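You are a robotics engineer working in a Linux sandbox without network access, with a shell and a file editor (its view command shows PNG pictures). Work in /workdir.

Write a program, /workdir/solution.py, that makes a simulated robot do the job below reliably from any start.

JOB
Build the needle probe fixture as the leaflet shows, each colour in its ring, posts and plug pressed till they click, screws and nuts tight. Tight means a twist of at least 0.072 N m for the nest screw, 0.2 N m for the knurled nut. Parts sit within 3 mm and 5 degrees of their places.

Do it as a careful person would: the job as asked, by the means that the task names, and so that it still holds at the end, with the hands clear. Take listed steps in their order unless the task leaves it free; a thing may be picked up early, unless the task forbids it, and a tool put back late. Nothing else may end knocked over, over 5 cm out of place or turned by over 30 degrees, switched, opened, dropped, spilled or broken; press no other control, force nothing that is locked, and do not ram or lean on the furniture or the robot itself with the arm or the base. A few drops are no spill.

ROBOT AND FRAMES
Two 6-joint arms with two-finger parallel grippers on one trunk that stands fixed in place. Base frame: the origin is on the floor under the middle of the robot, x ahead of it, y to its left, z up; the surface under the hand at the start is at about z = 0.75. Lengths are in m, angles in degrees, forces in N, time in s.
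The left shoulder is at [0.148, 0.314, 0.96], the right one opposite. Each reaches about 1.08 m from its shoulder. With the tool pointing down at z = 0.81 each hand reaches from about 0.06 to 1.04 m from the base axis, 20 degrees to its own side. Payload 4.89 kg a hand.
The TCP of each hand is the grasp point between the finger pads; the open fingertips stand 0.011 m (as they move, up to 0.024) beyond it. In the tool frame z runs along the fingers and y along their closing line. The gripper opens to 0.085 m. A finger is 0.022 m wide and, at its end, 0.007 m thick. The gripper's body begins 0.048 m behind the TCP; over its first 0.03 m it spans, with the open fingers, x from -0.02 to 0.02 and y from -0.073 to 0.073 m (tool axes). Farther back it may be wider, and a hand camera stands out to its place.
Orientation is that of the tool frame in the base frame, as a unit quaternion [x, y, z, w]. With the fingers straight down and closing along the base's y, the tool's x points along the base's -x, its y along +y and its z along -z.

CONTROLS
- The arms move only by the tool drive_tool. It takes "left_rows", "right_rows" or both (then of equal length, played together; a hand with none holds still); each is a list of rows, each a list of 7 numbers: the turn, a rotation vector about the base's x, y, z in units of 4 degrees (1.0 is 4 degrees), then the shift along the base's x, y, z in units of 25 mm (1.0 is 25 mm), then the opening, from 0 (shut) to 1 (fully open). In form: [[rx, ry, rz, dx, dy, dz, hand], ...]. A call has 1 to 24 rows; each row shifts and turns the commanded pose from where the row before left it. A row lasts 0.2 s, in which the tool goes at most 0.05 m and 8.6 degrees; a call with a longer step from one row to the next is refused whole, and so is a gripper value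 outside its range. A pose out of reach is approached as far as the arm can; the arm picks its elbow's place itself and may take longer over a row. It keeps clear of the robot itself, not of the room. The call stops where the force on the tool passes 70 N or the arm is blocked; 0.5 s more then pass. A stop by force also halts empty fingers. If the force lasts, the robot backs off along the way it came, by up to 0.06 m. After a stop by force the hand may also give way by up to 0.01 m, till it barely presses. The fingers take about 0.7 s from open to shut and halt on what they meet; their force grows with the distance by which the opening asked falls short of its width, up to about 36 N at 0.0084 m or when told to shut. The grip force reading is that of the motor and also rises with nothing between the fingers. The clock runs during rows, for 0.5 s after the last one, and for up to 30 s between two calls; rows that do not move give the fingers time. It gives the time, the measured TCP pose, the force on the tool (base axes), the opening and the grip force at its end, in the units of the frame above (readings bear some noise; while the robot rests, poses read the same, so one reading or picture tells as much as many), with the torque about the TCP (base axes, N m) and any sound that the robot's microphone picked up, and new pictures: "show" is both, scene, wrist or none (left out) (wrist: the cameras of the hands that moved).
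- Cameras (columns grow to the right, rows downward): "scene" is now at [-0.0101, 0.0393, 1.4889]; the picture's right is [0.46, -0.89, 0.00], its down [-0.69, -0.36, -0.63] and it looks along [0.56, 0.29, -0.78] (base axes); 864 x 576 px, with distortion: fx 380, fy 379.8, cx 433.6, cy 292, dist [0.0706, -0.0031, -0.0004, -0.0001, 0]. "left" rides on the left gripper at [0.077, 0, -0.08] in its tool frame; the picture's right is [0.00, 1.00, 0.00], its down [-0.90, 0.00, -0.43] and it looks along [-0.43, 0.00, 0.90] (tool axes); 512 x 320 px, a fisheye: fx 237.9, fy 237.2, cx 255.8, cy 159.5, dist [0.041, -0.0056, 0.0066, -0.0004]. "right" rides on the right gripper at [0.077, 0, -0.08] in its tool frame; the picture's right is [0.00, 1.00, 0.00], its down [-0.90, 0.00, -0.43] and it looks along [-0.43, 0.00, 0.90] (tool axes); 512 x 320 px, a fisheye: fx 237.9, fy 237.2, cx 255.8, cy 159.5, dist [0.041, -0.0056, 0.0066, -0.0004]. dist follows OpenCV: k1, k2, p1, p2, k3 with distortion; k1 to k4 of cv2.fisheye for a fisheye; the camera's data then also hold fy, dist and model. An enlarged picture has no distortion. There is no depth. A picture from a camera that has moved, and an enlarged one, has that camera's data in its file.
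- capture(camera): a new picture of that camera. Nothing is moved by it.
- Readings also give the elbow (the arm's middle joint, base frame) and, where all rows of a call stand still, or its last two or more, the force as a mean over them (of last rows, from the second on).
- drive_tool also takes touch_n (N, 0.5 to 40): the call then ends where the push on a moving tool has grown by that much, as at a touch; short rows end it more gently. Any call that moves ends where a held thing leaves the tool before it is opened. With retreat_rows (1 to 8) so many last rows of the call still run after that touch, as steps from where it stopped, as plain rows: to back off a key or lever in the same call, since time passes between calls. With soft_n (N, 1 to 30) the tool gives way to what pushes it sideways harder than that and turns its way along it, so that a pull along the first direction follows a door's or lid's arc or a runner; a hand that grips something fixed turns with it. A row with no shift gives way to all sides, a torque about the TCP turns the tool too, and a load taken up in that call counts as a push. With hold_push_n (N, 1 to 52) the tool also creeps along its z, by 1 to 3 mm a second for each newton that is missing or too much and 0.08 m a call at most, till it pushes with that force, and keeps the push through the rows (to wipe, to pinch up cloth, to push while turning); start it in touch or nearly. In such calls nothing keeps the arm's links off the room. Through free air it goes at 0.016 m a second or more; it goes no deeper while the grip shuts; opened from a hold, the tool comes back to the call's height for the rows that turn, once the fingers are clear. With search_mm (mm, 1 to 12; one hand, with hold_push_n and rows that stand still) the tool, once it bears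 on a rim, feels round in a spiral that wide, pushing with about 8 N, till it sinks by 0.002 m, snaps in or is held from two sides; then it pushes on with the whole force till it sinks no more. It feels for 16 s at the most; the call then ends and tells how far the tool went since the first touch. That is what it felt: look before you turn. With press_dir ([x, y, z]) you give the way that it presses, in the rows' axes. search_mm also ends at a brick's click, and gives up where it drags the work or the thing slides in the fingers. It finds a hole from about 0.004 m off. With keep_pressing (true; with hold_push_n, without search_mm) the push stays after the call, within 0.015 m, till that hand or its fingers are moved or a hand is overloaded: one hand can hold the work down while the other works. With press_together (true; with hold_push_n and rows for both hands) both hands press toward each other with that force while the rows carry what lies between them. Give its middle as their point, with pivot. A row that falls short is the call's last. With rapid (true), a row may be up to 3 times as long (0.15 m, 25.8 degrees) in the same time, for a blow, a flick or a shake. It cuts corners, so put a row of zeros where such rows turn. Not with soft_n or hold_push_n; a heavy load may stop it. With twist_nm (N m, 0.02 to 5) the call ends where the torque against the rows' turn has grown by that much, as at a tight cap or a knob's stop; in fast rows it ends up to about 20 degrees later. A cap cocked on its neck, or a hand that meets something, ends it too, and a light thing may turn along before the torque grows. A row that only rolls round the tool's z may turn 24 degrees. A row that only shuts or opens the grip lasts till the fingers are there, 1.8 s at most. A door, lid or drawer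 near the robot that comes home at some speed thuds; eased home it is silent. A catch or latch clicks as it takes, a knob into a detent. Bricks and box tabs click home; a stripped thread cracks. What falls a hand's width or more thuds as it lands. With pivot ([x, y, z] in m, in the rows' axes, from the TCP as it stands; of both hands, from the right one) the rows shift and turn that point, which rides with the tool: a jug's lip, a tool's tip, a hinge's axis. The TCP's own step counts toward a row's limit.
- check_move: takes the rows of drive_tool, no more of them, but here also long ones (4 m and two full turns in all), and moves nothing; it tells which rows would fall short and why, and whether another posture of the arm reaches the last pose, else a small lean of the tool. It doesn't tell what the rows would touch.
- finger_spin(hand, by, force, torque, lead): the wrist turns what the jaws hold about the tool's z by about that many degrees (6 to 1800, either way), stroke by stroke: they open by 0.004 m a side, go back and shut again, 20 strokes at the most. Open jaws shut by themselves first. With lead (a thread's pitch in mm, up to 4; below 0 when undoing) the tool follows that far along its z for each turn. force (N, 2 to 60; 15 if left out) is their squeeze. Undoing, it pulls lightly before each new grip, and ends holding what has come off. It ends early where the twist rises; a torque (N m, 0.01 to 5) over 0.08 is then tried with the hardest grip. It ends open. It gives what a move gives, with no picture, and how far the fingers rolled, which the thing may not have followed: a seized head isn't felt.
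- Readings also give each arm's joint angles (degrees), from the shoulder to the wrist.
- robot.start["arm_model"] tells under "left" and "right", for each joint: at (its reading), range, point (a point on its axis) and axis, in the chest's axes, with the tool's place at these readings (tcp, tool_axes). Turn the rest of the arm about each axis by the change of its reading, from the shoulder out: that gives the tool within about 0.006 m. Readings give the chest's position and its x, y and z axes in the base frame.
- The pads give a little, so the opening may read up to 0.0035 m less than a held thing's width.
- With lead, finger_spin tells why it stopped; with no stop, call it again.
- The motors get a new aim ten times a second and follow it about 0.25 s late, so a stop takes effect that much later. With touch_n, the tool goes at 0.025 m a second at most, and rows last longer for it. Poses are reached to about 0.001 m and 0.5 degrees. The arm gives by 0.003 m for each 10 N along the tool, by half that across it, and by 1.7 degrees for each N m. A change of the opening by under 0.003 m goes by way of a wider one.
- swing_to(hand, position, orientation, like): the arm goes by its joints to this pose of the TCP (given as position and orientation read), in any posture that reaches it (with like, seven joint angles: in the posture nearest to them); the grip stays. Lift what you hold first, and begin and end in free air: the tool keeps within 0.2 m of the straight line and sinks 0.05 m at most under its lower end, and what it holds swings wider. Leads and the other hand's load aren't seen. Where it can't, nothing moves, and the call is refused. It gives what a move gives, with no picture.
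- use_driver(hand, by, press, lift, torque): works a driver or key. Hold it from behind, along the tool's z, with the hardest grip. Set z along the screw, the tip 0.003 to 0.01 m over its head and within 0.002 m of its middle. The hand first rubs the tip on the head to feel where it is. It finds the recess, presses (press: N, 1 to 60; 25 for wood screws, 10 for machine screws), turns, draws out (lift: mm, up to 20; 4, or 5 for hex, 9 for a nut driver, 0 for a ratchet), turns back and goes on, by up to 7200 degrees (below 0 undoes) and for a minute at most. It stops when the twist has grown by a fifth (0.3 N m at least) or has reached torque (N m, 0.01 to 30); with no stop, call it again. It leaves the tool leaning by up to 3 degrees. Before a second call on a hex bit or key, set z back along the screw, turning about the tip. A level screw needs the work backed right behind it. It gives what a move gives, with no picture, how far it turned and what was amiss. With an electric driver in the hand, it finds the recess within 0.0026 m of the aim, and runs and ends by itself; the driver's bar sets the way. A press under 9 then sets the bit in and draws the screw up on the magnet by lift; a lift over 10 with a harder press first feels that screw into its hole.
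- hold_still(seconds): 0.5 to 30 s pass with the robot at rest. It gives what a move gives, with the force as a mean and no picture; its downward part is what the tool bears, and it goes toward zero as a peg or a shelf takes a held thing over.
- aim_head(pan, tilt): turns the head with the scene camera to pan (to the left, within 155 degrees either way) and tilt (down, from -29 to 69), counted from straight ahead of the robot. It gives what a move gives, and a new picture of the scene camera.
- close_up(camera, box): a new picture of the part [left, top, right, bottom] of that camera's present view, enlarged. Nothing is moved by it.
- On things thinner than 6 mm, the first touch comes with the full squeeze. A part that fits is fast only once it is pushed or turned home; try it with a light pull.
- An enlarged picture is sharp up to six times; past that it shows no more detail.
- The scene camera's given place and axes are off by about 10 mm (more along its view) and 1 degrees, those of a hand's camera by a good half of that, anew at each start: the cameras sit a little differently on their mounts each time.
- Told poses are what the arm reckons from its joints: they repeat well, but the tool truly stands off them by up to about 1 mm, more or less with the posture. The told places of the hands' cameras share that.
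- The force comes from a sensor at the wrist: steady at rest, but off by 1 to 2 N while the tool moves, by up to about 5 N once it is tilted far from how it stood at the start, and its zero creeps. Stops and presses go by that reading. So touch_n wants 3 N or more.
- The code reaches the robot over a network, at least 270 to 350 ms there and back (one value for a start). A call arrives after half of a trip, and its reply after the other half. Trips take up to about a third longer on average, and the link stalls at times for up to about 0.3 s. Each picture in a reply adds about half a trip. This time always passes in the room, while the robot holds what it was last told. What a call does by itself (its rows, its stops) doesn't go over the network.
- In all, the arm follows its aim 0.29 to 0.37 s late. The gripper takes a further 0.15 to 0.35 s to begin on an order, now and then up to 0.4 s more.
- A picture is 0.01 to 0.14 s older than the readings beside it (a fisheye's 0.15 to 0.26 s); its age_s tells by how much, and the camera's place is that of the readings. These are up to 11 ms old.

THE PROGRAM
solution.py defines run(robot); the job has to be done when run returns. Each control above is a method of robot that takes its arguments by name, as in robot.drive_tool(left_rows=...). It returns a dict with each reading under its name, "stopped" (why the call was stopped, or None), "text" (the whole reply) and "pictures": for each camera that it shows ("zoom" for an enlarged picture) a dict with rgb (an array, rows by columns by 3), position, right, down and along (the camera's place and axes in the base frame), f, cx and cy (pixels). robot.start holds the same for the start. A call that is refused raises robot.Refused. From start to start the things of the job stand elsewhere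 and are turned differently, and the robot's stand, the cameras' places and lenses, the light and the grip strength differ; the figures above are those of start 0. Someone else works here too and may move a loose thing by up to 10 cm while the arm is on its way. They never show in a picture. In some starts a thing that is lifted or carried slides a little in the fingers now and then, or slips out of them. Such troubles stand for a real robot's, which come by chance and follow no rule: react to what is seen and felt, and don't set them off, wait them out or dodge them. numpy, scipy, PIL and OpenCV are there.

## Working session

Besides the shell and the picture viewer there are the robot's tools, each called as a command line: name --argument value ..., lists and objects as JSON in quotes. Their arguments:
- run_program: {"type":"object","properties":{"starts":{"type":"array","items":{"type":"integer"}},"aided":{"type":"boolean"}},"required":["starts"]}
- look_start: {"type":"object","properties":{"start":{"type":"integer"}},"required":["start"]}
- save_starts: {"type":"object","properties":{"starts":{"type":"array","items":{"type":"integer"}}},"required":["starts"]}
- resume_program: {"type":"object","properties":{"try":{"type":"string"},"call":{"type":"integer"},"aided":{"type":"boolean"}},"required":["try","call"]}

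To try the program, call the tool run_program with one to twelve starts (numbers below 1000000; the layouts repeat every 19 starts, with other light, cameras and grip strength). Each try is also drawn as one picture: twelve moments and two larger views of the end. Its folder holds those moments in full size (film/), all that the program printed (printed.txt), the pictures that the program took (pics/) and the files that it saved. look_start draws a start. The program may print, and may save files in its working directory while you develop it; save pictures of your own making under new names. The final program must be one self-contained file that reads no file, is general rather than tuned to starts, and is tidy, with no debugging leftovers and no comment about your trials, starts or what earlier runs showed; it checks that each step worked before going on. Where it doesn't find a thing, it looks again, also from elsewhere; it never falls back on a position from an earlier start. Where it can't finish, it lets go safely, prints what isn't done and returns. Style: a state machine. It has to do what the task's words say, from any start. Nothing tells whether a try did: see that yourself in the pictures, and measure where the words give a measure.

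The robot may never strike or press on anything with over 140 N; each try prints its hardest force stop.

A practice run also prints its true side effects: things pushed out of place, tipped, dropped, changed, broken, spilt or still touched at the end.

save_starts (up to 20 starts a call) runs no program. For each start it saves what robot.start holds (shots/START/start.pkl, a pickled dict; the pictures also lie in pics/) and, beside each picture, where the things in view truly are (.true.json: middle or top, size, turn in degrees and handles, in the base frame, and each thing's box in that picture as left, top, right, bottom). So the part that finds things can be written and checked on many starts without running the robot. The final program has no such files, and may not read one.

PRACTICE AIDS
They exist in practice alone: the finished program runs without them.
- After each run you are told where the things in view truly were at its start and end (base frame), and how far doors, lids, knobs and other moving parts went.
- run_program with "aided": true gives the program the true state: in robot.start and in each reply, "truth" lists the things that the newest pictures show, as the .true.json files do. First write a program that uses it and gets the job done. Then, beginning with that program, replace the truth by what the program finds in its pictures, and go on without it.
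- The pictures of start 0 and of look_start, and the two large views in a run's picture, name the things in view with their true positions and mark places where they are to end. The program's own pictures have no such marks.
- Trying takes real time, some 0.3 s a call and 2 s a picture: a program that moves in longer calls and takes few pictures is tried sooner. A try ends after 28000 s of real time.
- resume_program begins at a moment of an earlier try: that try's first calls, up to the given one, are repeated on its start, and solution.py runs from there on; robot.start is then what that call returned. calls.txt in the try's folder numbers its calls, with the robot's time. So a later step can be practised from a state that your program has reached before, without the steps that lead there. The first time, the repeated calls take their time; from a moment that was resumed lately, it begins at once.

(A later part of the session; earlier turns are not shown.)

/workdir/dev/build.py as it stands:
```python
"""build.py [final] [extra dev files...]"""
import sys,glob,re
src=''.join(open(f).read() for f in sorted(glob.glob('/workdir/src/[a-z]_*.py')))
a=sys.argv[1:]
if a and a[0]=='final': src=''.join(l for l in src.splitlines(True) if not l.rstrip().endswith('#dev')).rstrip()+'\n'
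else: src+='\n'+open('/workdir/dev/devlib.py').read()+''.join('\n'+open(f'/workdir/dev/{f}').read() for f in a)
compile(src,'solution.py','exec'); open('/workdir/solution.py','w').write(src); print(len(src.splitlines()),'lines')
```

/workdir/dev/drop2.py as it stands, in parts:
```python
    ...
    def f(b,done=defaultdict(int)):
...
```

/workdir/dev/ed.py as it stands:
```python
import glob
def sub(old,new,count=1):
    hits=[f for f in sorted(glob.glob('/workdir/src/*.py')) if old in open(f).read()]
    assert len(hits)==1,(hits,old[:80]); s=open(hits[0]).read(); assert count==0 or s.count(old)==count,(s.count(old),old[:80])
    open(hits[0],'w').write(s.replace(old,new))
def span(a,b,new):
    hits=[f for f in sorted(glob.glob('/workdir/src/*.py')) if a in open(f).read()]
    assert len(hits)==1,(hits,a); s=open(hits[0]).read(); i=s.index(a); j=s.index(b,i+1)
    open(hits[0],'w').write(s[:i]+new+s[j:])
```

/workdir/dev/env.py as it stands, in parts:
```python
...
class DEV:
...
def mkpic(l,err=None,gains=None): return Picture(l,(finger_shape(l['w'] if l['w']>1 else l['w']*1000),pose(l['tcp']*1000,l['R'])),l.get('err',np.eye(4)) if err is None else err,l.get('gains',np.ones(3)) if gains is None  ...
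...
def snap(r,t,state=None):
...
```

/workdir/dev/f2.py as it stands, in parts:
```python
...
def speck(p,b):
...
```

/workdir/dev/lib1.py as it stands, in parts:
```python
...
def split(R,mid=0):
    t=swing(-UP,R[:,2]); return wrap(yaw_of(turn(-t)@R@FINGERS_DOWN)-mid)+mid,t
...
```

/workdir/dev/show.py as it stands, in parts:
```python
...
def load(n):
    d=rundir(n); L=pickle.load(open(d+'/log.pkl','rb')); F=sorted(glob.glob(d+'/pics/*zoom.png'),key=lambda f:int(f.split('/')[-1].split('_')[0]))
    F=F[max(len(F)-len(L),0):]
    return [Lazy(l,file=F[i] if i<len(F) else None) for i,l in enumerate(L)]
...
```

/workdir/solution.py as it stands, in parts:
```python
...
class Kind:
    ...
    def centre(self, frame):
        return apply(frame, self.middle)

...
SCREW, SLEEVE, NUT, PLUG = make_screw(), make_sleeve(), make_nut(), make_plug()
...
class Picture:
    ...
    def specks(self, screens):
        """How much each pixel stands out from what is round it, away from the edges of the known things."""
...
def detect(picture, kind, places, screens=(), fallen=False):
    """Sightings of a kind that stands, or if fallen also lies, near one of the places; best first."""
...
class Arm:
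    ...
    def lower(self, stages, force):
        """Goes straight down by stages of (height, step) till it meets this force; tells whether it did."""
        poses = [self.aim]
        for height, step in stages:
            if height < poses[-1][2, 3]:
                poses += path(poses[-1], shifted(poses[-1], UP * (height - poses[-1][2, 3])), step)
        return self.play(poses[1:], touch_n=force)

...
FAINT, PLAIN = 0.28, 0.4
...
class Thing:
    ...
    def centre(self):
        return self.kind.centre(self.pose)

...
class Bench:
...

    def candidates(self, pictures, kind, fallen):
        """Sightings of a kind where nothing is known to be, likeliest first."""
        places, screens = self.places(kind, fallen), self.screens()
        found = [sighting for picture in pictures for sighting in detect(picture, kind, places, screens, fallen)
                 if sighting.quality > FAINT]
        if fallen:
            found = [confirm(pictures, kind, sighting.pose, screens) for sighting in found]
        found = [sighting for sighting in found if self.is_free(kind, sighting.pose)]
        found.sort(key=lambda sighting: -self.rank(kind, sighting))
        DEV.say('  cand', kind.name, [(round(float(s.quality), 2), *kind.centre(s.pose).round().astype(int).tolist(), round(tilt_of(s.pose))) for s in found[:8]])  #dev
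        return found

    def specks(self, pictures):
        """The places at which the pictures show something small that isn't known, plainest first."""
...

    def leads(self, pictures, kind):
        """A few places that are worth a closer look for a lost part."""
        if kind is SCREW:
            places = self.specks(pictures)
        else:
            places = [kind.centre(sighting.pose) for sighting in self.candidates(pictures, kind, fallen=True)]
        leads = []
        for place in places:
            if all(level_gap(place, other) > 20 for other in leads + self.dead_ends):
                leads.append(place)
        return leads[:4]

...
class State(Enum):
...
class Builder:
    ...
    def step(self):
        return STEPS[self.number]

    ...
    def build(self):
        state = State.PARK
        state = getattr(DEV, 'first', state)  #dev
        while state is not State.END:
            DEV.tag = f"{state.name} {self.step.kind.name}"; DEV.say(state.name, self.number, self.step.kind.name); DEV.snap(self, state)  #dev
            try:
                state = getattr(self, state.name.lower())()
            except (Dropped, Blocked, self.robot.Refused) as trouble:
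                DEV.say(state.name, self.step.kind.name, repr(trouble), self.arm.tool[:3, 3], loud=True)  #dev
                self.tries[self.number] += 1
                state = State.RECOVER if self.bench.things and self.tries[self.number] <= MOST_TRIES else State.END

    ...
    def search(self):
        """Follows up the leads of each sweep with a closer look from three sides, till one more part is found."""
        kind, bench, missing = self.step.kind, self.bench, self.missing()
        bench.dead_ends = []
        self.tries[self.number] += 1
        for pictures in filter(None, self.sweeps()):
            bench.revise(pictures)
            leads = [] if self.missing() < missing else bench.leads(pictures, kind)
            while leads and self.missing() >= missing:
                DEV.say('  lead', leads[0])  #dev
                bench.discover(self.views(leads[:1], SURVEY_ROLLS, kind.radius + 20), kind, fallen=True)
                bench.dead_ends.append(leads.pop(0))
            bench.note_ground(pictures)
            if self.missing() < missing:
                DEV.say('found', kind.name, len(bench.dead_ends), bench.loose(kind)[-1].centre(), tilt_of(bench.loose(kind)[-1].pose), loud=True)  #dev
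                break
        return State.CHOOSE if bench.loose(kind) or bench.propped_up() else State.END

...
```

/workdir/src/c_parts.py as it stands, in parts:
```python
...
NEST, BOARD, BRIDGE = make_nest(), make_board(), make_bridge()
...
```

```bash
cd /workdir/dev; cat > e1.py <<'E'
from ed import *
span('    def candidates(self, pictures, kind, fallen):','        if fallen:\n            found = [confirm','''    def candidates(self, pictures, kind, fallen, upright=False):
        """Sightings of a kind where nothing is known to be, likeliest first."""
        places, screens = self.places(kind, fallen), self.screens()
        found = [sighting for picture in pictures
                 for sighting in detect(picture, kind, places, screens, fallen and not upright)
                 if sighting.quality > FAINT]
''')
span('    def leads(self, pictures, kind):','        leads = []\n','''    def leads(self, pictures, kind):
        """A few places that are worth a closer look for a lost part; a screw that lies shows only as a speck."""
        found = self.candidates(pictures, kind, fallen=True, upright=kind is SCREW)
        places = [kind.centre(sighting.pose) for sighting in found if kind is not SCREW or sighting.quality > PLAIN]
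        if kind is SCREW:
            places += list(self.specks(pictures))
''')
sub('''                self.tries[self.number] += 1
                state = State.RECOVER''','''                print(f"Trouble with the {self.step.kind.name}: {type(trouble).__name__.lower()}.")
                self.tries[self.number] += 1
                state = State.RECOVER''')
sub('''        bench.dead_ends = []
        self.tries''','''        print(f"Searching for the {kind.name}.")
        bench.dead_ends = []
        self.tries''')
E
python3 e1.py; python3 build.py final; cd ..; awk 'length>120' solution.py; wc -l solution.py; grep -n "DEV\|#dev" solution.py; python3 -c "import solution"; python3 -m pyflakes solution.py 2>/dev/null; head -40 solution.py; python3 -c "print([(n,n%19) for n in (323,1001,2002,3003,4004,5005,6006,7007,8008,9009)])"; rm -rf __pycache__
```

```text
2039 lines
2039 solution.py
"""Builds the needle probe fixture of the leaflet with the left arm.

Lengths are in mm and angles in degrees; a pose is a 4 x 4 matrix in the base
frame. A part's own frame has its origin under its middle, z up and x along it.
"""
from collections import defaultdict, namedtuple
from enum import Enum, auto
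from functools import lru_cache
from itertools import compress, product

import cv2
import numpy as np
from scipy.interpolate import PchipInterpolator
from scipy.optimize import least_squares
from scipy.spatial.transform import Rotation

TABLE = 750.0
UP = np.array([0.0, 0.0, 1.0])
FINGERS_DOWN = np.diag([-1.0, 1.0, -1.0])


# ---------------------------------------------------------------- geometry

def unit(v):
    v = np.asarray(v, float)
    return v / np.maximum(np.linalg.norm(v, axis=-1, keepdims=True), 1e-9)


def turn(rotvec):
    return Rotation.from_rotvec(np.array(rotvec, float), degrees=True).as_matrix()


def rotvec_of(matrix):
    return Rotation.from_matrix(matrix).as_rotvec(degrees=True)


def pose(place=(0, 0, 0), axes=None, yaw=0.0):
    result = np.eye(4)
    result[:3, :3] = turn(UP * yaw) if axes is None else axes
    result[:3, 3] = place
[(323, 0), (1001, 13), (2002, 7), (3003, 1), (4004, 14), (5005, 8), (6006, 2), (7007, 15), (8008, 9), (9009, 3)]
```

```bash
cd /workdir/dev; cat > q2.py <<'E'
from env import *
DEV.quiet=True
for key,t0,kind in (('37_321',642,SCREW),('32_308',370,SCREW),('37_321',140,NEST)):
    b=snap(key,t0,'SEARCH'); L=load(key); ps=[mkpic(l) for l in [l for l in L if l['tag'].startswith('SEARCH') and l['t']>b.t][:3]]
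    print(key,np.array(b.bench.leads(ps,kind)).round().tolist())
E
python3 q2.py
```

```text
37_321 [[743.0, 338.0, 781.0], [680.0, 412.0, 766.0], [680.0, 308.0, 773.0], [624.0, 352.0, 783.0]]
32_308 [[772.0, 200.0, 754.0], [728.0, 308.0, 773.0], [884.0, 320.0, 788.0], [776.0, 432.0, 824.0]]
37_321 [[538.0, 456.0, 758.0], [677.0, 389.0, 772.0], [685.0, 349.0, 764.0]]
```

run_program --starts '[323,1001,2002,3003]'

```text
start 323: the program ran to its end; ended at 1765 s after 489 calls; force stops 0; side effects: none; picture: runs/038_start323/film.png
truly, at the start (base frame, m): board nest middle [0.639, 0.542, 0.756], turned -82.0 degrees; target board middle [0.82, 0.54, 0.758], turned -95.0 degrees; probe bridge middle [0.45, 0.455, 0.756], turned 24.0 degrees; red needle probe middle [0.587, 0.154, 0.783], turned -81.0 degrees; yellow needle probe middle [0.551, 0.112, 0.783], turned -81.0 degrees; green needle probe middle [0.598, 0.083, 0.783], turned -81.0 degrees; white needle probe middle [0.54, 0.183, 0.783], turned -81.0 degrees; black needle probe middle [0.557, 0.076, 0.783], turned -81.0 degrees; green needle probe middle [0.581, 0.19, 0.783], turned -81.0 degrees; red needle probe middle [0.546, 0.148, 0.783], turned -81.0 degrees; yellow needle probe middle [0.593, 0.119, 0.783], turned -81.0 degrees; spacer sleeve middle [0.569, 0.269, 0.765], turned 104.0 degrees; spacer sleeve middle [0.458, 0.565, 0.765], turned 163.0 degrees; nest screw middle [0.668, 0.056, 0.758], turned 69.0 degrees; knurled nut middle [0.489, 0.279, 0.757], turned 3.0 degrees; knurled nut middle [0.783, 0.0, 0.757], turned 26.0 degrees
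truly, at the end (base frame, m): board nest middle [0.679, 0.35, 0.769], turned 91.0 degrees; target board middle [0.679, 0.35, 0.779], turned -90.0 degrees; probe bridge middle [0.68, 0.35, 0.799], turned -90.0 degrees; red needle probe middle [0.663, 0.389, 0.8], turned -45.0 degrees; yellow needle probe middle [0.696, 0.311, 0.8], turned -150.0 degrees; green needle probe middle [0.663, 0.338, 0.8], turned -118.0 degrees; white needle probe middle [0.663, 0.311, 0.8], turned -120.0 degrees; black needle probe middle [0.695, 0.389, 0.8], turned -45.0 degrees; green needle probe middle [0.695, 0.364, 0.8], turned -120.0 degrees; red needle probe middle [0.695, 0.337, 0.8], turned -120.0 degrees; yellow needle probe middle [0.663, 0.363, 0.8], turned -90.0 degrees; spacer sleeve middle [0.679, 0.435, 0.778], turned 103.0 degrees; spacer sleeve middle [0.68, 0.265, 0.778], turned 163.0 degrees; nest screw middle [0.68, 0.294, 0.767], turned -62.0 degrees; knurled nut middle [0.679, 0.435, 0.812], turned -24.0 degrees; knurled nut middle [0.68, 0.265, 0.812], turned 2.0 degrees
Searching for the sleeve.
The fixture is built.

start 1001: the program ran to its end; ended at 1818 s after 521 calls; force stops 0; side effects: none; picture: runs/038_start1001/film.png
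truly, at the start (base frame, m): board nest middle [0.498, 0.492, 0.756], turned 171.0 degrees; target board middle [0.538, 0.779, 0.765], turned 167.0 degrees; probe bridge middle [0.518, 0.485, 0.769], turned 99.0 degrees; red needle probe middle [0.631, 0.127, 0.783], turned -69.0 degrees; yellow needle probe middle [0.605, 0.078, 0.783], turned -69.0 degrees; green needle probe middle [0.657, 0.06, 0.783], turned -69.0 degrees; white needle probe middle [0.579, 0.146, 0.783], turned -69.0 degrees; black needle probe middle [0.617, 0.045, 0.783], turned -69.0 degrees; green needle probe middle [0.618, 0.161, 0.783], turned -69.0 degrees; red needle probe middle [0.592, 0.112, 0.783], turned -69.0 degrees; yellow needle probe middle [0.644, 0.093, 0.783], turned -69.0 degrees; spacer sleeve middle [0.802, 0.572, 0.765], turned -119.0 degrees; spacer sleeve middle [0.593, 0.542, 0.765], turned -27.0 degrees; knurled nut middle [0.888, 0.0, 0.757], turned 80.0 degrees; knurled nut middle [0.516, 0.305, 0.757], turned -32.0 degrees; red binding post middle [0.791, 0.354, 0.765], turned -148.0 degrees
truly, at the end (base frame, m): board nest middle [0.68, 0.35, 0.769], turned -90.0 degrees; target board middle [0.681, 0.351, 0.779], turned -90.0 degrees; probe bridge middle [0.68, 0.35, 0.799], turned -90.0 degrees; red needle probe middle [0.664, 0.389, 0.8], turned -45.0 degrees; yellow needle probe middle [0.696, 0.312, 0.8], turned -149.0 degrees; green needle probe middle [0.664, 0.337, 0.8], turned -119.0 degrees; white needle probe middle [0.664, 0.311, 0.8], turned -30.0 degrees; black needle probe middle [0.696, 0.389, 0.8], turned -45.0 degrees; green needle probe middle [0.696, 0.363, 0.8], turned 30.0 degrees; red needle probe middle [0.696, 0.338, 0.8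], turned -120.0 degrees; yellow needle probe middle [0.664, 0.364, 0.8], turned -119.0 degrees; spacer sleeve middle [0.68, 0.265, 0.778], turned -119.0 degrees; spacer sleeve middle [0.68, 0.435, 0.778], turned -27.0 degrees; knurled nut middle [0.68, 0.435, 0.812], turned 70.0 degrees; knurled nut middle [0.68, 0.265, 0.812], turned -52.0 degrees; red binding post middle [0.628, 0.412, 0.77], turned -168.0 degrees
Trouble with the yellow probe: dropped.
Searching for the yellow probe.
The fixture is built.

start 2002: the program ran to its end; ended at 1673 s after 479 calls; force stops 0; side effects: none; picture: runs/038_start2002/film.png
truly, at the start (base frame, m): board nest middle [0.551, 0.411, 0.756], turned -155.0 degrees; target board middle [0.847, 0.543, 0.758], turned -106.0 degrees; probe bridge middle [0.798, 0.689, 0.764], turned 28.0 degrees; red needle probe middle [0.691, 0.125, 0.783], turned -109.0 degrees; yellow needle probe middle [0.639, 0.104, 0.783], turned -109.0 degrees; green needle probe middle [0.667, 0.056, 0.783], turned -109.0 degrees; white needle probe middle [0.662, 0.172, 0.783], turned -109.0 degrees; black needle probe middle [0.628, 0.07, 0.783], turned -109.0 degrees; green needle probe middle [0.702, 0.159, 0.783], turned -109.0 degrees; red needle probe middle [0.651, 0.138, 0.783], turned -109.0 degrees; yellow needle probe middle [0.679, 0.091, 0.783], turned -109.0 degrees; spacer sleeve middle [0.64, 0.577, 0.765], turned -80.0 degrees; spacer sleeve middle [0.557, 0.575, 0.765], turned 62.0 degrees; knurled nut middle [0.496, 0.16, 0.757], turned 5.0 degrees; knurled nut middle [0.566, 0.266, 0.757], turned 90.0 degrees; red binding post middle [0.879, 0.372, 0.765], turned -80.0 degrees
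truly, at the end (base frame, m): board nest middle [0.73, 0.35, 0.769], turned 90.0 degrees; target board middle [0.73, 0.35, 0.779], turned -90.0 degrees; probe bridge middle [0.73, 0.35, 0.799], turned -90.0 degrees; red needle probe middle [0.714, 0.389, 0.8], turned -135.0 degrees; yellow needle probe middle [0.746, 0.311, 0.8], turned -31.0 degrees; green needle probe middle [0.714, 0.337, 0.8], turned -60.0 degrees; white needle probe middle [0.714, 0.311, 0.8], turned -60.0 degrees; black needle probe middle [0.746, 0.389, 0.8], turned -135.0 degrees; green needle probe middle [0.746, 0.363, 0.8], turned -60.0 degrees; red needle probe middle [0.746, 0.337, 0.8], turned -60.0 degrees; yellow needle probe middle [0.714, 0.363, 0.8], turned -90.0 degrees; spacer sleeve middle [0.729, 0.266, 0.778], turned -81.0 degrees; spacer sleeve middle [0.73, 0.435, 0.778], turned 62.0 degrees; knurled nut middle [0.73, 0.435, 0.812], turned -23.0 degrees; knurled nut middle [0.729, 0.265, 0.812], turned 67.0 degrees; red binding post middle [0.678, 0.412, 0.77], turned -117.0 degrees
Searching for the board.
The fixture is built.

start 3003: the program ran to its end; ended at 1681 s after 468 calls; force stops 0; side effects: none; picture: runs/038_start3003/film.png
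truly, at the start (base frame, m): board nest middle [0.601, 0.415, 0.756], turned -34.0 degrees; target board middle [0.612, 0.632, 0.758], turned 90.0 degrees; probe bridge middle [0.724, 0.594, 0.763], turned -85.0 degrees; red needle probe middle [0.746, 0.163, 0.783], turned -107.0 degrees; yellow needle probe middle [0.695, 0.141, 0.783], turned -107.0 degrees; green needle probe middle [0.724, 0.094, 0.783], turned -107.0 degrees; white needle probe middle [0.716, 0.209, 0.783], turned -107.0 degrees; black needle probe middle [0.684, 0.106, 0.783], turned -107.0 degrees; green needle probe middle [0.756, 0.197, 0.783], turned -107.0 degrees; red needle probe middle [0.706, 0.175, 0.783], turned -107.0 degrees; yellow needle probe middle [0.735, 0.128, 0.783], turned -107.0 degrees; spacer sleeve middle [0.655, 0.512, 0.765], turned 171.0 degrees; spacer sleeve middle [0.871, 0.502, 0.765], turned 17.0 degrees; nest screw middle [0.624, 0.066, 0.758], turned 130.0 degrees; knurled nut middle [0.708, 0.002, 0.757], turned -75.0 degrees; knurled nut middle [0.62, 0.277, 0.757], turned -172.0 degrees
truly, at the end (base frame, m): board nest middle [0.78, 0.35, 0.769], turned -90.0 degrees; target board middle [0.779, 0.35, 0.779], turned -90.0 degrees; probe bridge middle [0.78, 0.35, 0.799], turned -91.0 degrees; red needle probe middle [0.764, 0.389, 0.8], turned -135.0 degrees; yellow needle probe middle [0.796, 0.31, 0.8], turned -30.0 degrees; green needle probe middle [0.764, 0.337, 0.8], turned -61.0 degrees; white needle probe middle [0.763, 0.311, 0.8], turned -60.0 degrees; black needle probe middle [0.796, 0.389, 0.8], turned -136.0 degrees; green needle probe middle [0.796, 0.362, 0.8], turned -60.0 degrees; red needle probe middle [0.796, 0.336, 0.8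], turned -60.0 degrees; yellow needle probe middle [0.764, 0.363, 0.8], turned -91.0 degrees; spacer sleeve middle [0.779, 0.265, 0.778], turned 171.0 degrees; spacer sleeve middle [0.78, 0.435, 0.778], turned 16.0 degrees; nest screw middle [0.779, 0.294, 0.767], turned 1.0 degrees; knurled nut middle [0.78, 0.435, 0.812], turned -95.0 degrees; knurled nut middle [0.779, 0.265, 0.812], turned 160.0 degrees
The fixture is built.
```

```bash
cd /workdir; cp solution.py dev/final_v1.py; ls runs/038_start323 runs/038_start323/film; ls runs/038_start323/pics | tail -5; head -5 runs/038_start323/calls.txt; grep -E "use_driver|finger_spin" runs/038_start323/calls.txt | cut -c1-220
```

```text
runs/038_start323:
calls.txt
film
film.png
pics
printed.txt
solution.py

runs/038_start323/film:
00_0s.png
01_47s.png
02_102s.png
03_153s.png
04_191s.png
05_272s.png
06_431s.png
07_680s.png
08_843s.png
09_1256s.png
10_1508s.png
11_1765s.png
535_zoom.png
537_zoom.json
537_zoom.png
539_zoom.json
539_zoom.png
1 1.1 s drive_tool
2 4.9 s drive_tool
3 7.2 s drive_tool
4 7.5 s close_up
5 10.6 s drive_tool
105 352.9 s use_driver
108 406.3 s use_driver
111 426.0 s use_driver
114 446.8 s use_driver
130 545.5 s use_driver
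133 602.8 s use_driver
136 620.6 s use_driver
270 1040.9 s finger_spin
271 1106.1 s finger_spin
272 1143.4 s finger_spin
296 1256.2 s finger_spin
297 1321.1 s finger_spin
298 1358.7 s finger_spin
```

View /workdir/runs/038_start1001/film.png

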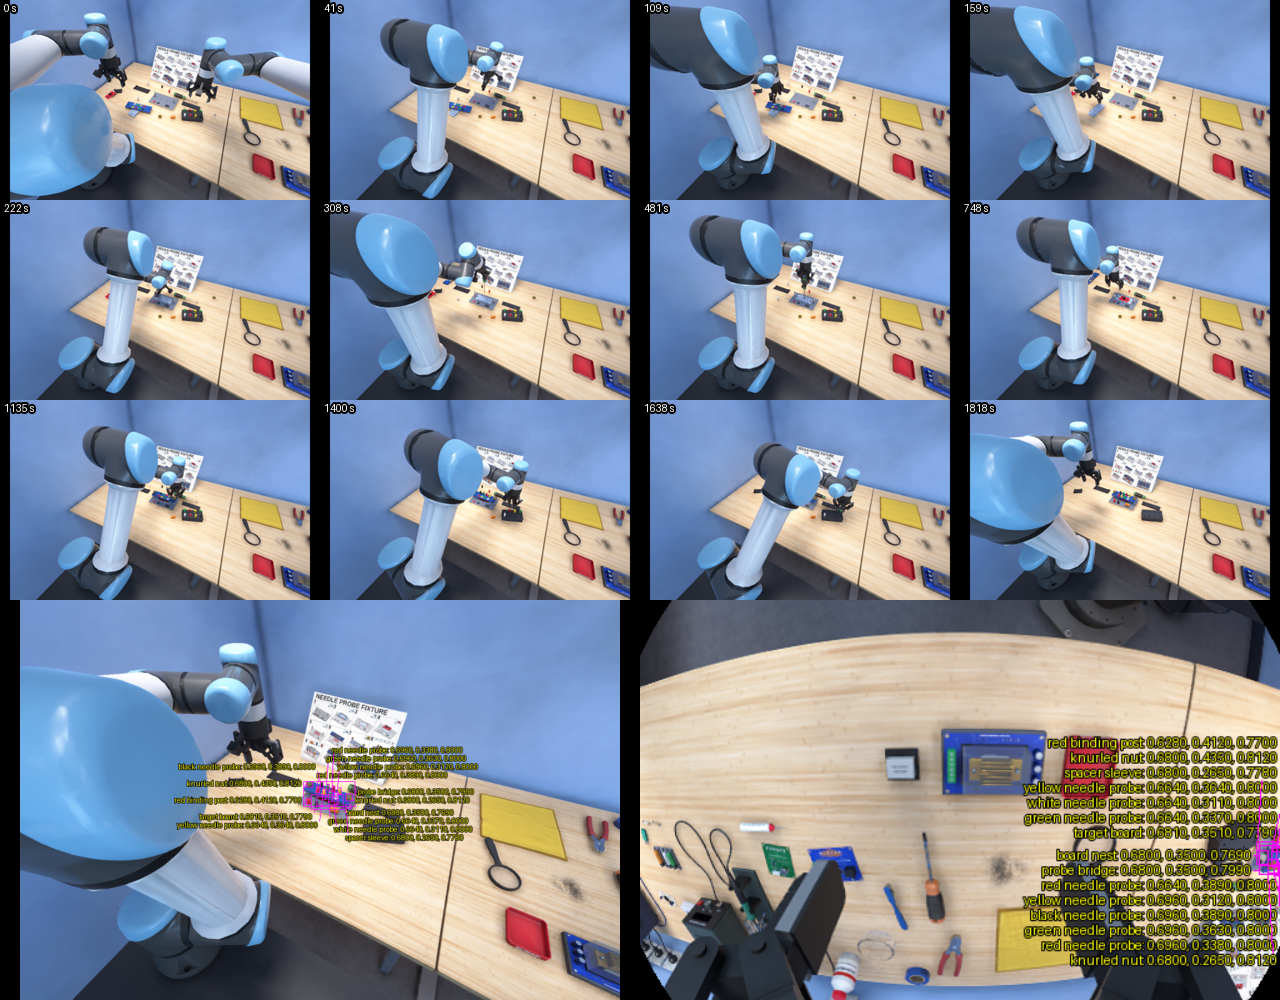

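```bash
cd /workdir/dev; cat > ends.py <<'E'
import sys,glob,cv2,numpy as np
rows=[]
for d in sorted(glob.glob(f'/workdir/runs/{sys.argv[1]}_start*')):
    fs=sorted(glob.glob(d+'/pics/*_zoom.png'),key=lambda f:int(f.split('/')[-1].split('_')[0]))[-3:]
    ims=[cv2.resize(cv2.imread(f),(400,400),interpolation=cv2.INTER_AREA) for f in (fs[0],fs[2])]
    cv2.putText(ims[0],d.split('start')[1],(5,22),0,.7,(255,0,255),2); rows.append(np.vstack(ims))
cv2.imwrite('/tmp/a.png',np.hstack(rows))
E
python3 ends.py 038
```

```text
(no output)
```

View /tmp/a.png

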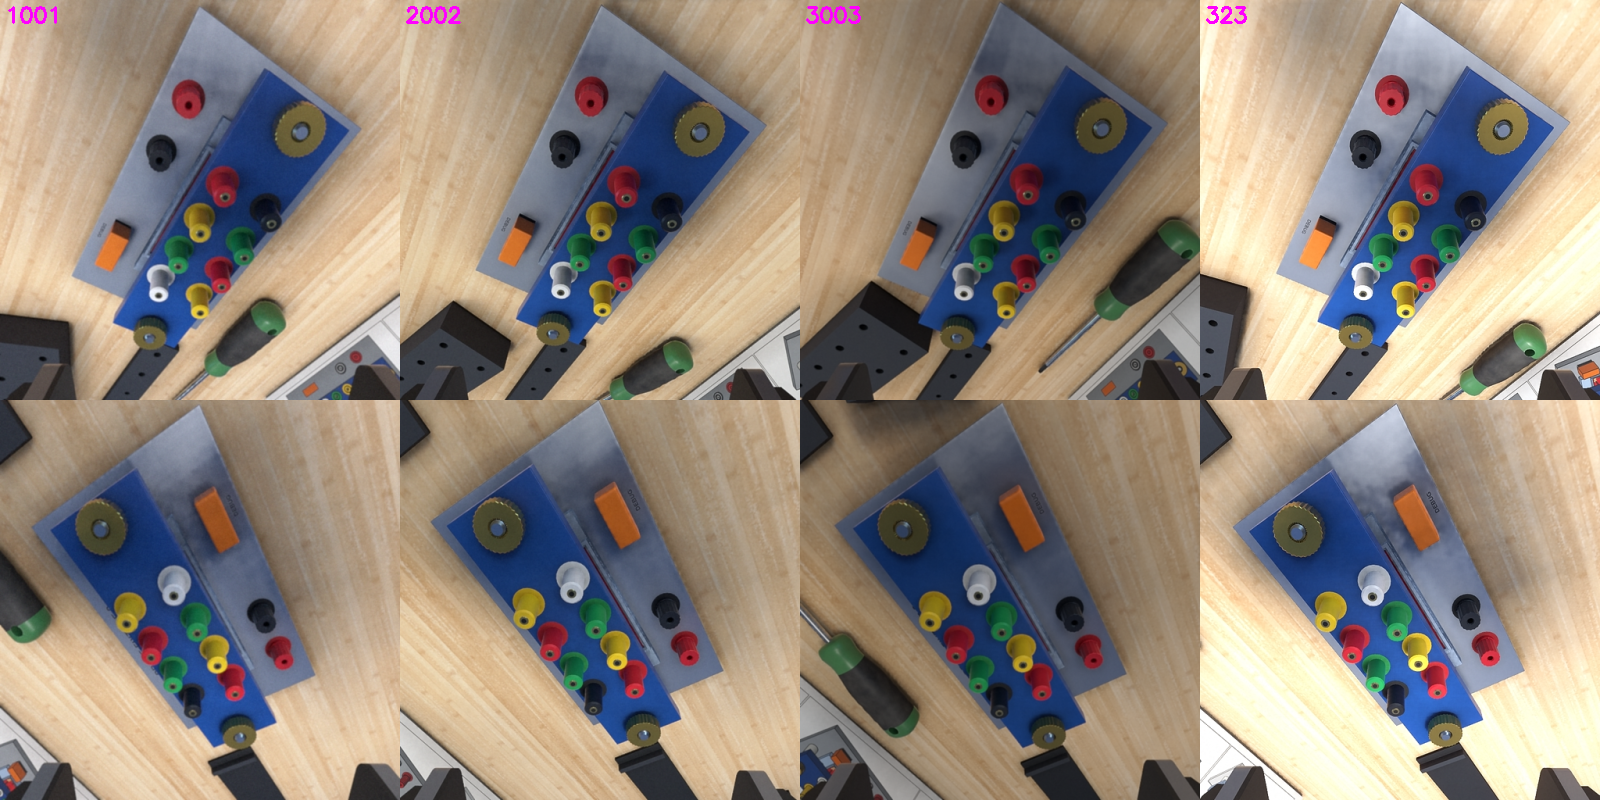

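run_program --starts '[4004,6006,7007,8008]'

```text
start 4004: the program ran to its end; ended at 2387 s after 703 calls; force stops 0; side effects: none; picture: runs/039_start4004/film.png
truly, at the start (base frame, m): board nest middle [0.62, 0.42, 0.756], turned 13.0 degrees; target board middle [0.82, 0.594, 0.76], turned 129.0 degrees; probe bridge middle [0.596, 0.417, 0.769], turned 175.0 degrees; red needle probe middle [0.752, 0.157, 0.783], turned -87.0 degrees; yellow needle probe middle [0.712, 0.119, 0.783], turned -87.0 degrees; green needle probe middle [0.755, 0.085, 0.783], turned -87.0 degrees; white needle probe middle [0.708, 0.191, 0.783], turned -87.0 degrees; black needle probe middle [0.713, 0.083, 0.783], turned -87.0 degrees; green needle probe middle [0.75, 0.193, 0.783], turned -87.0 degrees; red needle probe middle [0.71, 0.155, 0.783], turned -87.0 degrees; yellow needle probe middle [0.754, 0.121, 0.783], turned -87.0 degrees; spacer sleeve middle [0.879, 0.416, 0.765], turned -143.0 degrees; spacer sleeve middle [0.92, 0.334, 0.765], turned 16.0 degrees; nest screw middle [0.724, -0.062, 0.758], turned 135.0 degrees; nest screw middle [0.561, 0.237, 0.758], turned 63.0 degrees; knurled nut middle [0.64, -0.014, 0.757], turned -163.0 degrees
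truly, at the end (base frame, m): board nest middle [0.779, 0.35, 0.769], turned -90.0 degrees; target board middle [0.779, 0.35, 0.779], turned -89.0 degrees; probe bridge middle [0.779, 0.351, 0.799], turned -90.0 degrees; red needle probe middle [0.762, 0.39, 0.8], turned -45.0 degrees; yellow needle probe middle [0.795, 0.312, 0.8], turned -165.0 degrees; green needle probe middle [0.763, 0.337, 0.8], turned -111.0 degrees; white needle probe middle [0.763, 0.312, 0.8], turned -135.0 degrees; black needle probe middle [0.795, 0.389, 0.8], turned -45.0 degrees; green needle probe middle [0.795, 0.364, 0.8], turned -120.0 degrees; red needle probe middle [0.795, 0.338, 0.8], turned -120.0 degrees; yellow needle probe middle [0.763, 0.363, 0.8], turned -90.0 degrees; spacer sleeve middle [0.778, 0.435, 0.778], turned -142.0 degrees; spacer sleeve middle [0.779, 0.265, 0.778], turned 15.0 degrees; nest screw middle [0.779, 0.406, 0.767], turned -174.0 degrees; nest screw middle [0.779, 0.294, 0.767], turned -63.0 degrees; knurled nut middle [0.778, 0.435, 0.812], turned 155.0 degrees
Searching for the nest.
Trouble with the nest: dropped.
Searching for the nest.
Searching for the nest.
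Searching for the bridge.
Trouble with the nut: dropped.
Searching for the nut.
Trouble with the red post: dropped.
Searching for the red post.
The fixture is built.

start 6006: the program ran to its end; ended at 1736 s after 492 calls; force stops 0; side effects: none; picture: runs/039_start6006/film.png
truly, at the start (base frame, m): board nest middle [0.564, 0.444, 0.756], turned -119.0 degrees; target board middle [0.659, 0.811, 0.758], turned 131.0 degrees; probe bridge middle [0.872, 0.675, 0.766], turned 38.0 degrees; red needle probe middle [0.767, 0.108, 0.783], turned -92.0 degrees; yellow needle probe middle [0.724, 0.074, 0.783], turned -92.0 degrees; green needle probe middle [0.764, 0.036, 0.783], turned -92.0 degrees; white needle probe middle [0.726, 0.146, 0.783], turned -92.0 degrees; black needle probe middle [0.722, 0.038, 0.783], turned -92.0 degrees; green needle probe middle [0.768, 0.144, 0.783], turned -92.0 degrees; red needle probe middle [0.725, 0.11, 0.783], turned -92.0 degrees; yellow needle probe middle [0.766, 0.072, 0.783], turned -92.0 degrees; spacer sleeve middle [0.643, 0.212, 0.765], turned -111.0 degrees; spacer sleeve middle [0.644, 0.272, 0.765], turned 74.0 degrees; nest screw middle [0.65, 0.013, 0.758], turned 50.0 degrees; knurled nut middle [0.961, 0.027, 0.757], turned -123.0 degrees; knurled nut middle [0.677, -0.038, 0.757], turned -128.0 degrees
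truly, at the end (base frame, m): board nest middle [0.78, 0.349, 0.769], turned 90.0 degrees; target board middle [0.779, 0.35, 0.779], turned -90.0 degrees; probe bridge middle [0.78, 0.349, 0.799], turned -90.0 degrees; red needle probe middle [0.765, 0.388, 0.8], turned -135.0 degrees; yellow needle probe middle [0.796, 0.31, 0.8], turned -15.0 degrees; green needle probe middle [0.764, 0.336, 0.8], turned -46.0 degrees; white needle probe middle [0.764, 0.31, 0.8], turned -45.0 degrees; black needle probe middle [0.796, 0.388, 0.8], turned -135.0 degrees; green needle probe middle [0.797, 0.362, 0.8], turned -60.0 degrees; red needle probe middle [0.796, 0.336, 0.8], turned -60.0 degrees; yellow needle probe middle [0.764, 0.363, 0.8], turned -90.0 degrees; spacer sleeve middle [0.78, 0.434, 0.778], turned -111.0 degrees; spacer sleeve middle [0.78, 0.264, 0.778], turned 74.0 degrees; nest screw middle [0.78, 0.406, 0.767], turned 101.0 degrees; knurled nut middle [0.779, 0.265, 0.812], turned -133.0 degrees; knurled nut middle [0.78, 0.435, 0.812], turned -158.0 degrees
The fixture is built.

start 7007: the program ran to its end; ended at 1949 s after 577 calls; force stops 0; side effects: none; picture: runs/039_start7007/film.png
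truly, at the start (base frame, m): board nest middle [0.588, 0.573, 0.756], turned -105.0 degrees; target board middle [0.658, 0.796, 0.758], turned 57.0 degrees; probe bridge middle [0.455, 0.579, 0.756], turned -99.0 degrees; red needle probe middle [0.669, 0.165, 0.783], turned -91.0 degrees; yellow needle probe middle [0.626, 0.13, 0.783], turned -91.0 degrees; green needle probe middle [0.667, 0.093, 0.783], turned -91.0 degrees; white needle probe middle [0.628, 0.202, 0.783], turned -91.0 degrees; black needle probe middle [0.625, 0.094, 0.783], turned -91.0 degrees; green needle probe middle [0.67, 0.201, 0.783], turned -91.0 degrees; red needle probe middle [0.627, 0.166, 0.783], turned -91.0 degrees; yellow needle probe middle [0.668, 0.129, 0.783], turned -91.0 degrees; spacer sleeve middle [0.485, 0.351, 0.765], turned 58.0 degrees; spacer sleeve middle [0.823, 0.497, 0.765], turned -17.0 degrees; nest screw middle [0.466, 0.083, 0.758], turned 27.0 degrees; knurled nut middle [0.747, -0.048, 0.757], turned -83.0 degrees; knurled nut middle [0.477, -0.083, 0.757], turned -159.0 degrees
truly, at the end (base frame, m): board nest middle [0.68, 0.349, 0.769], turned -90.0 degrees; target board middle [0.68, 0.349, 0.779], turned -90.0 degrees; probe bridge middle [0.679, 0.35, 0.799], turned -90.0 degrees; red needle probe middle [0.663, 0.388, 0.8], turned -135.0 degrees; yellow needle probe middle [0.695, 0.31, 0.8], turned -15.0 degrees; green needle probe middle [0.663, 0.336, 0.8], turned -45.0 degrees; white needle probe middle [0.663, 0.311, 0.8], turned -45.0 degrees; black needle probe middle [0.695, 0.388, 0.8], turned -135.0 degrees; green needle probe middle [0.695, 0.363, 0.8], turned -60.0 degrees; red needle probe middle [0.696, 0.337, 0.8],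 turned -60.0 degrees; yellow needle probe middle [0.663, 0.362, 0.8], turned -89.0 degrees; spacer sleeve middle [0.679, 0.434, 0.778], turned 57.0 degrees; spacer sleeve middle [0.679, 0.264, 0.778], turned -17.0 degrees; nest screw middle [0.679, 0.405, 0.767], turned 69.0 degrees; knurled nut middle [0.679, 0.264, 0.812], turned -109.0 degrees; knurled nut middle [0.679, 0.434, 0.812], turned 179.0 degrees
Searching for the nest.
The fixture is built.

start 8008: the program ran to its end; ended at 2015 s after 567 calls; force stops 0; side effects: none; picture: runs/039_start8008/film.png
truly, at the start (base frame, m): board nest middle [0.579, 0.605, 0.756], turned 36.0 degrees; target board middle [0.528, 0.688, 0.758], turned 153.0 degrees; probe bridge middle [0.822, 0.585, 0.763], turned 98.0 degrees; red needle probe middle [0.72, 0.165, 0.783], turned -90.0 degrees; yellow needle probe middle [0.678, 0.129, 0.783], turned -90.0 degrees; green needle probe middle [0.719, 0.093, 0.783], turned -90.0 degrees; white needle probe middle [0.678, 0.201, 0.783], turned -90.0 degrees; black needle probe middle [0.677, 0.093, 0.783], turned -90.0 degrees; green needle probe middle [0.72, 0.201, 0.783], turned -90.0 degrees; red needle probe middle [0.678, 0.165, 0.783], turned -90.0 degrees; yellow needle probe middle [0.72, 0.129, 0.783], turned -90.0 degrees; spacer sleeve middle [0.861, 0.437, 0.765], turned 31.0 degrees; spacer sleeve middle [0.594, 0.432, 0.765], turned 148.0 degrees; knurled nut middle [0.566, 0.122, 0.757], turned -75.0 degrees; knurled nut middle [0.852, 0.012, 0.757], turned -160.0 degrees; red binding post middle [0.66, 0.004, 0.765], turned -133.0 degrees
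truly, at the end (base frame, m): board nest middle [0.73, 0.35, 0.769], turned 90.0 degrees; target board middle [0.731, 0.35, 0.779], turned -90.0 degrees; probe bridge middle [0.73, 0.349, 0.799], turned -90.0 degrees; red needle probe middle [0.714, 0.388, 0.8], turned -135.0 degrees; yellow needle probe middle [0.747, 0.311, 0.8], turned -165.0 degrees; green needle probe middle [0.714, 0.336, 0.8], turned -45.0 degrees; white needle probe middle [0.714, 0.31, 0.8], turned -45.0 degrees; black needle probe middle [0.746, 0.388, 0.8], turned -135.0 degrees; green needle probe middle [0.746, 0.362, 0.8], turned -60.0 degrees; red needle probe middle [0.746, 0.336, 0.8], turned -60.0 degrees; yellow needle probe middle [0.714, 0.362, 0.8], turned -90.0 degrees; spacer sleeve middle [0.73, 0.264, 0.778], turned 31.0 degrees; spacer sleeve middle [0.73, 0.434, 0.778], turned 147.0 degrees; knurled nut middle [0.73, 0.264, 0.812], turned -101.0 degrees; knurled nut middle [0.73, 0.434, 0.812], turned -152.0 degrees; red binding post middle [0.678, 0.411, 0.77], turned -165.0 degrees
Trouble with the nest: dropped.
Searching for the nest.
Trouble with the screwdriver: dropped.
Searching for the screwdriver.
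Trouble with the bridge: dropped.
Searching for the bridge.
Searching for the bridge.
The fixture is built.
```

```bash
cd /workdir/dev; python3 ends.py 039; for s in 4004 6006 7007 8008; do grep -E "use_driver|finger_spin" ../runs/039_start$s/calls.txt | awk '{printf "%s:%s ", substr($4,1,1), $2}'; echo; done
```

```text
u:726.6 u:785.3 u:805.0 u:917.4 u:975.0 u:992.9 u:1012.1 f:1534.8 f:1600.2 f:1636.7 f:1747.3 f:1811.1 f:1850.1 
u:377.4 u:431.4 u:450.1 u:468.4 u:597.4 u:651.1 u:668.4 f:997.6 f:1062.4 f:1107.8 f:1220.8 f:1284.1 f:1329.0 
u:451.5 u:507.5 u:535.6 u:611.7 u:625.4 u:752.9 u:812.5 u:878.0 u:896.2 f:1217.4 f:1281.2 f:1318.3 f:1427.4 f:1489.6 f:1524.4 
u:508.1 u:567.3 u:583.9 u:692.0 u:753.6 u:775.1 u:791.3 f:1297.5 f:1360.4 f:1397.8 f:1507.6 f:1571.5 f:1605.9 
```

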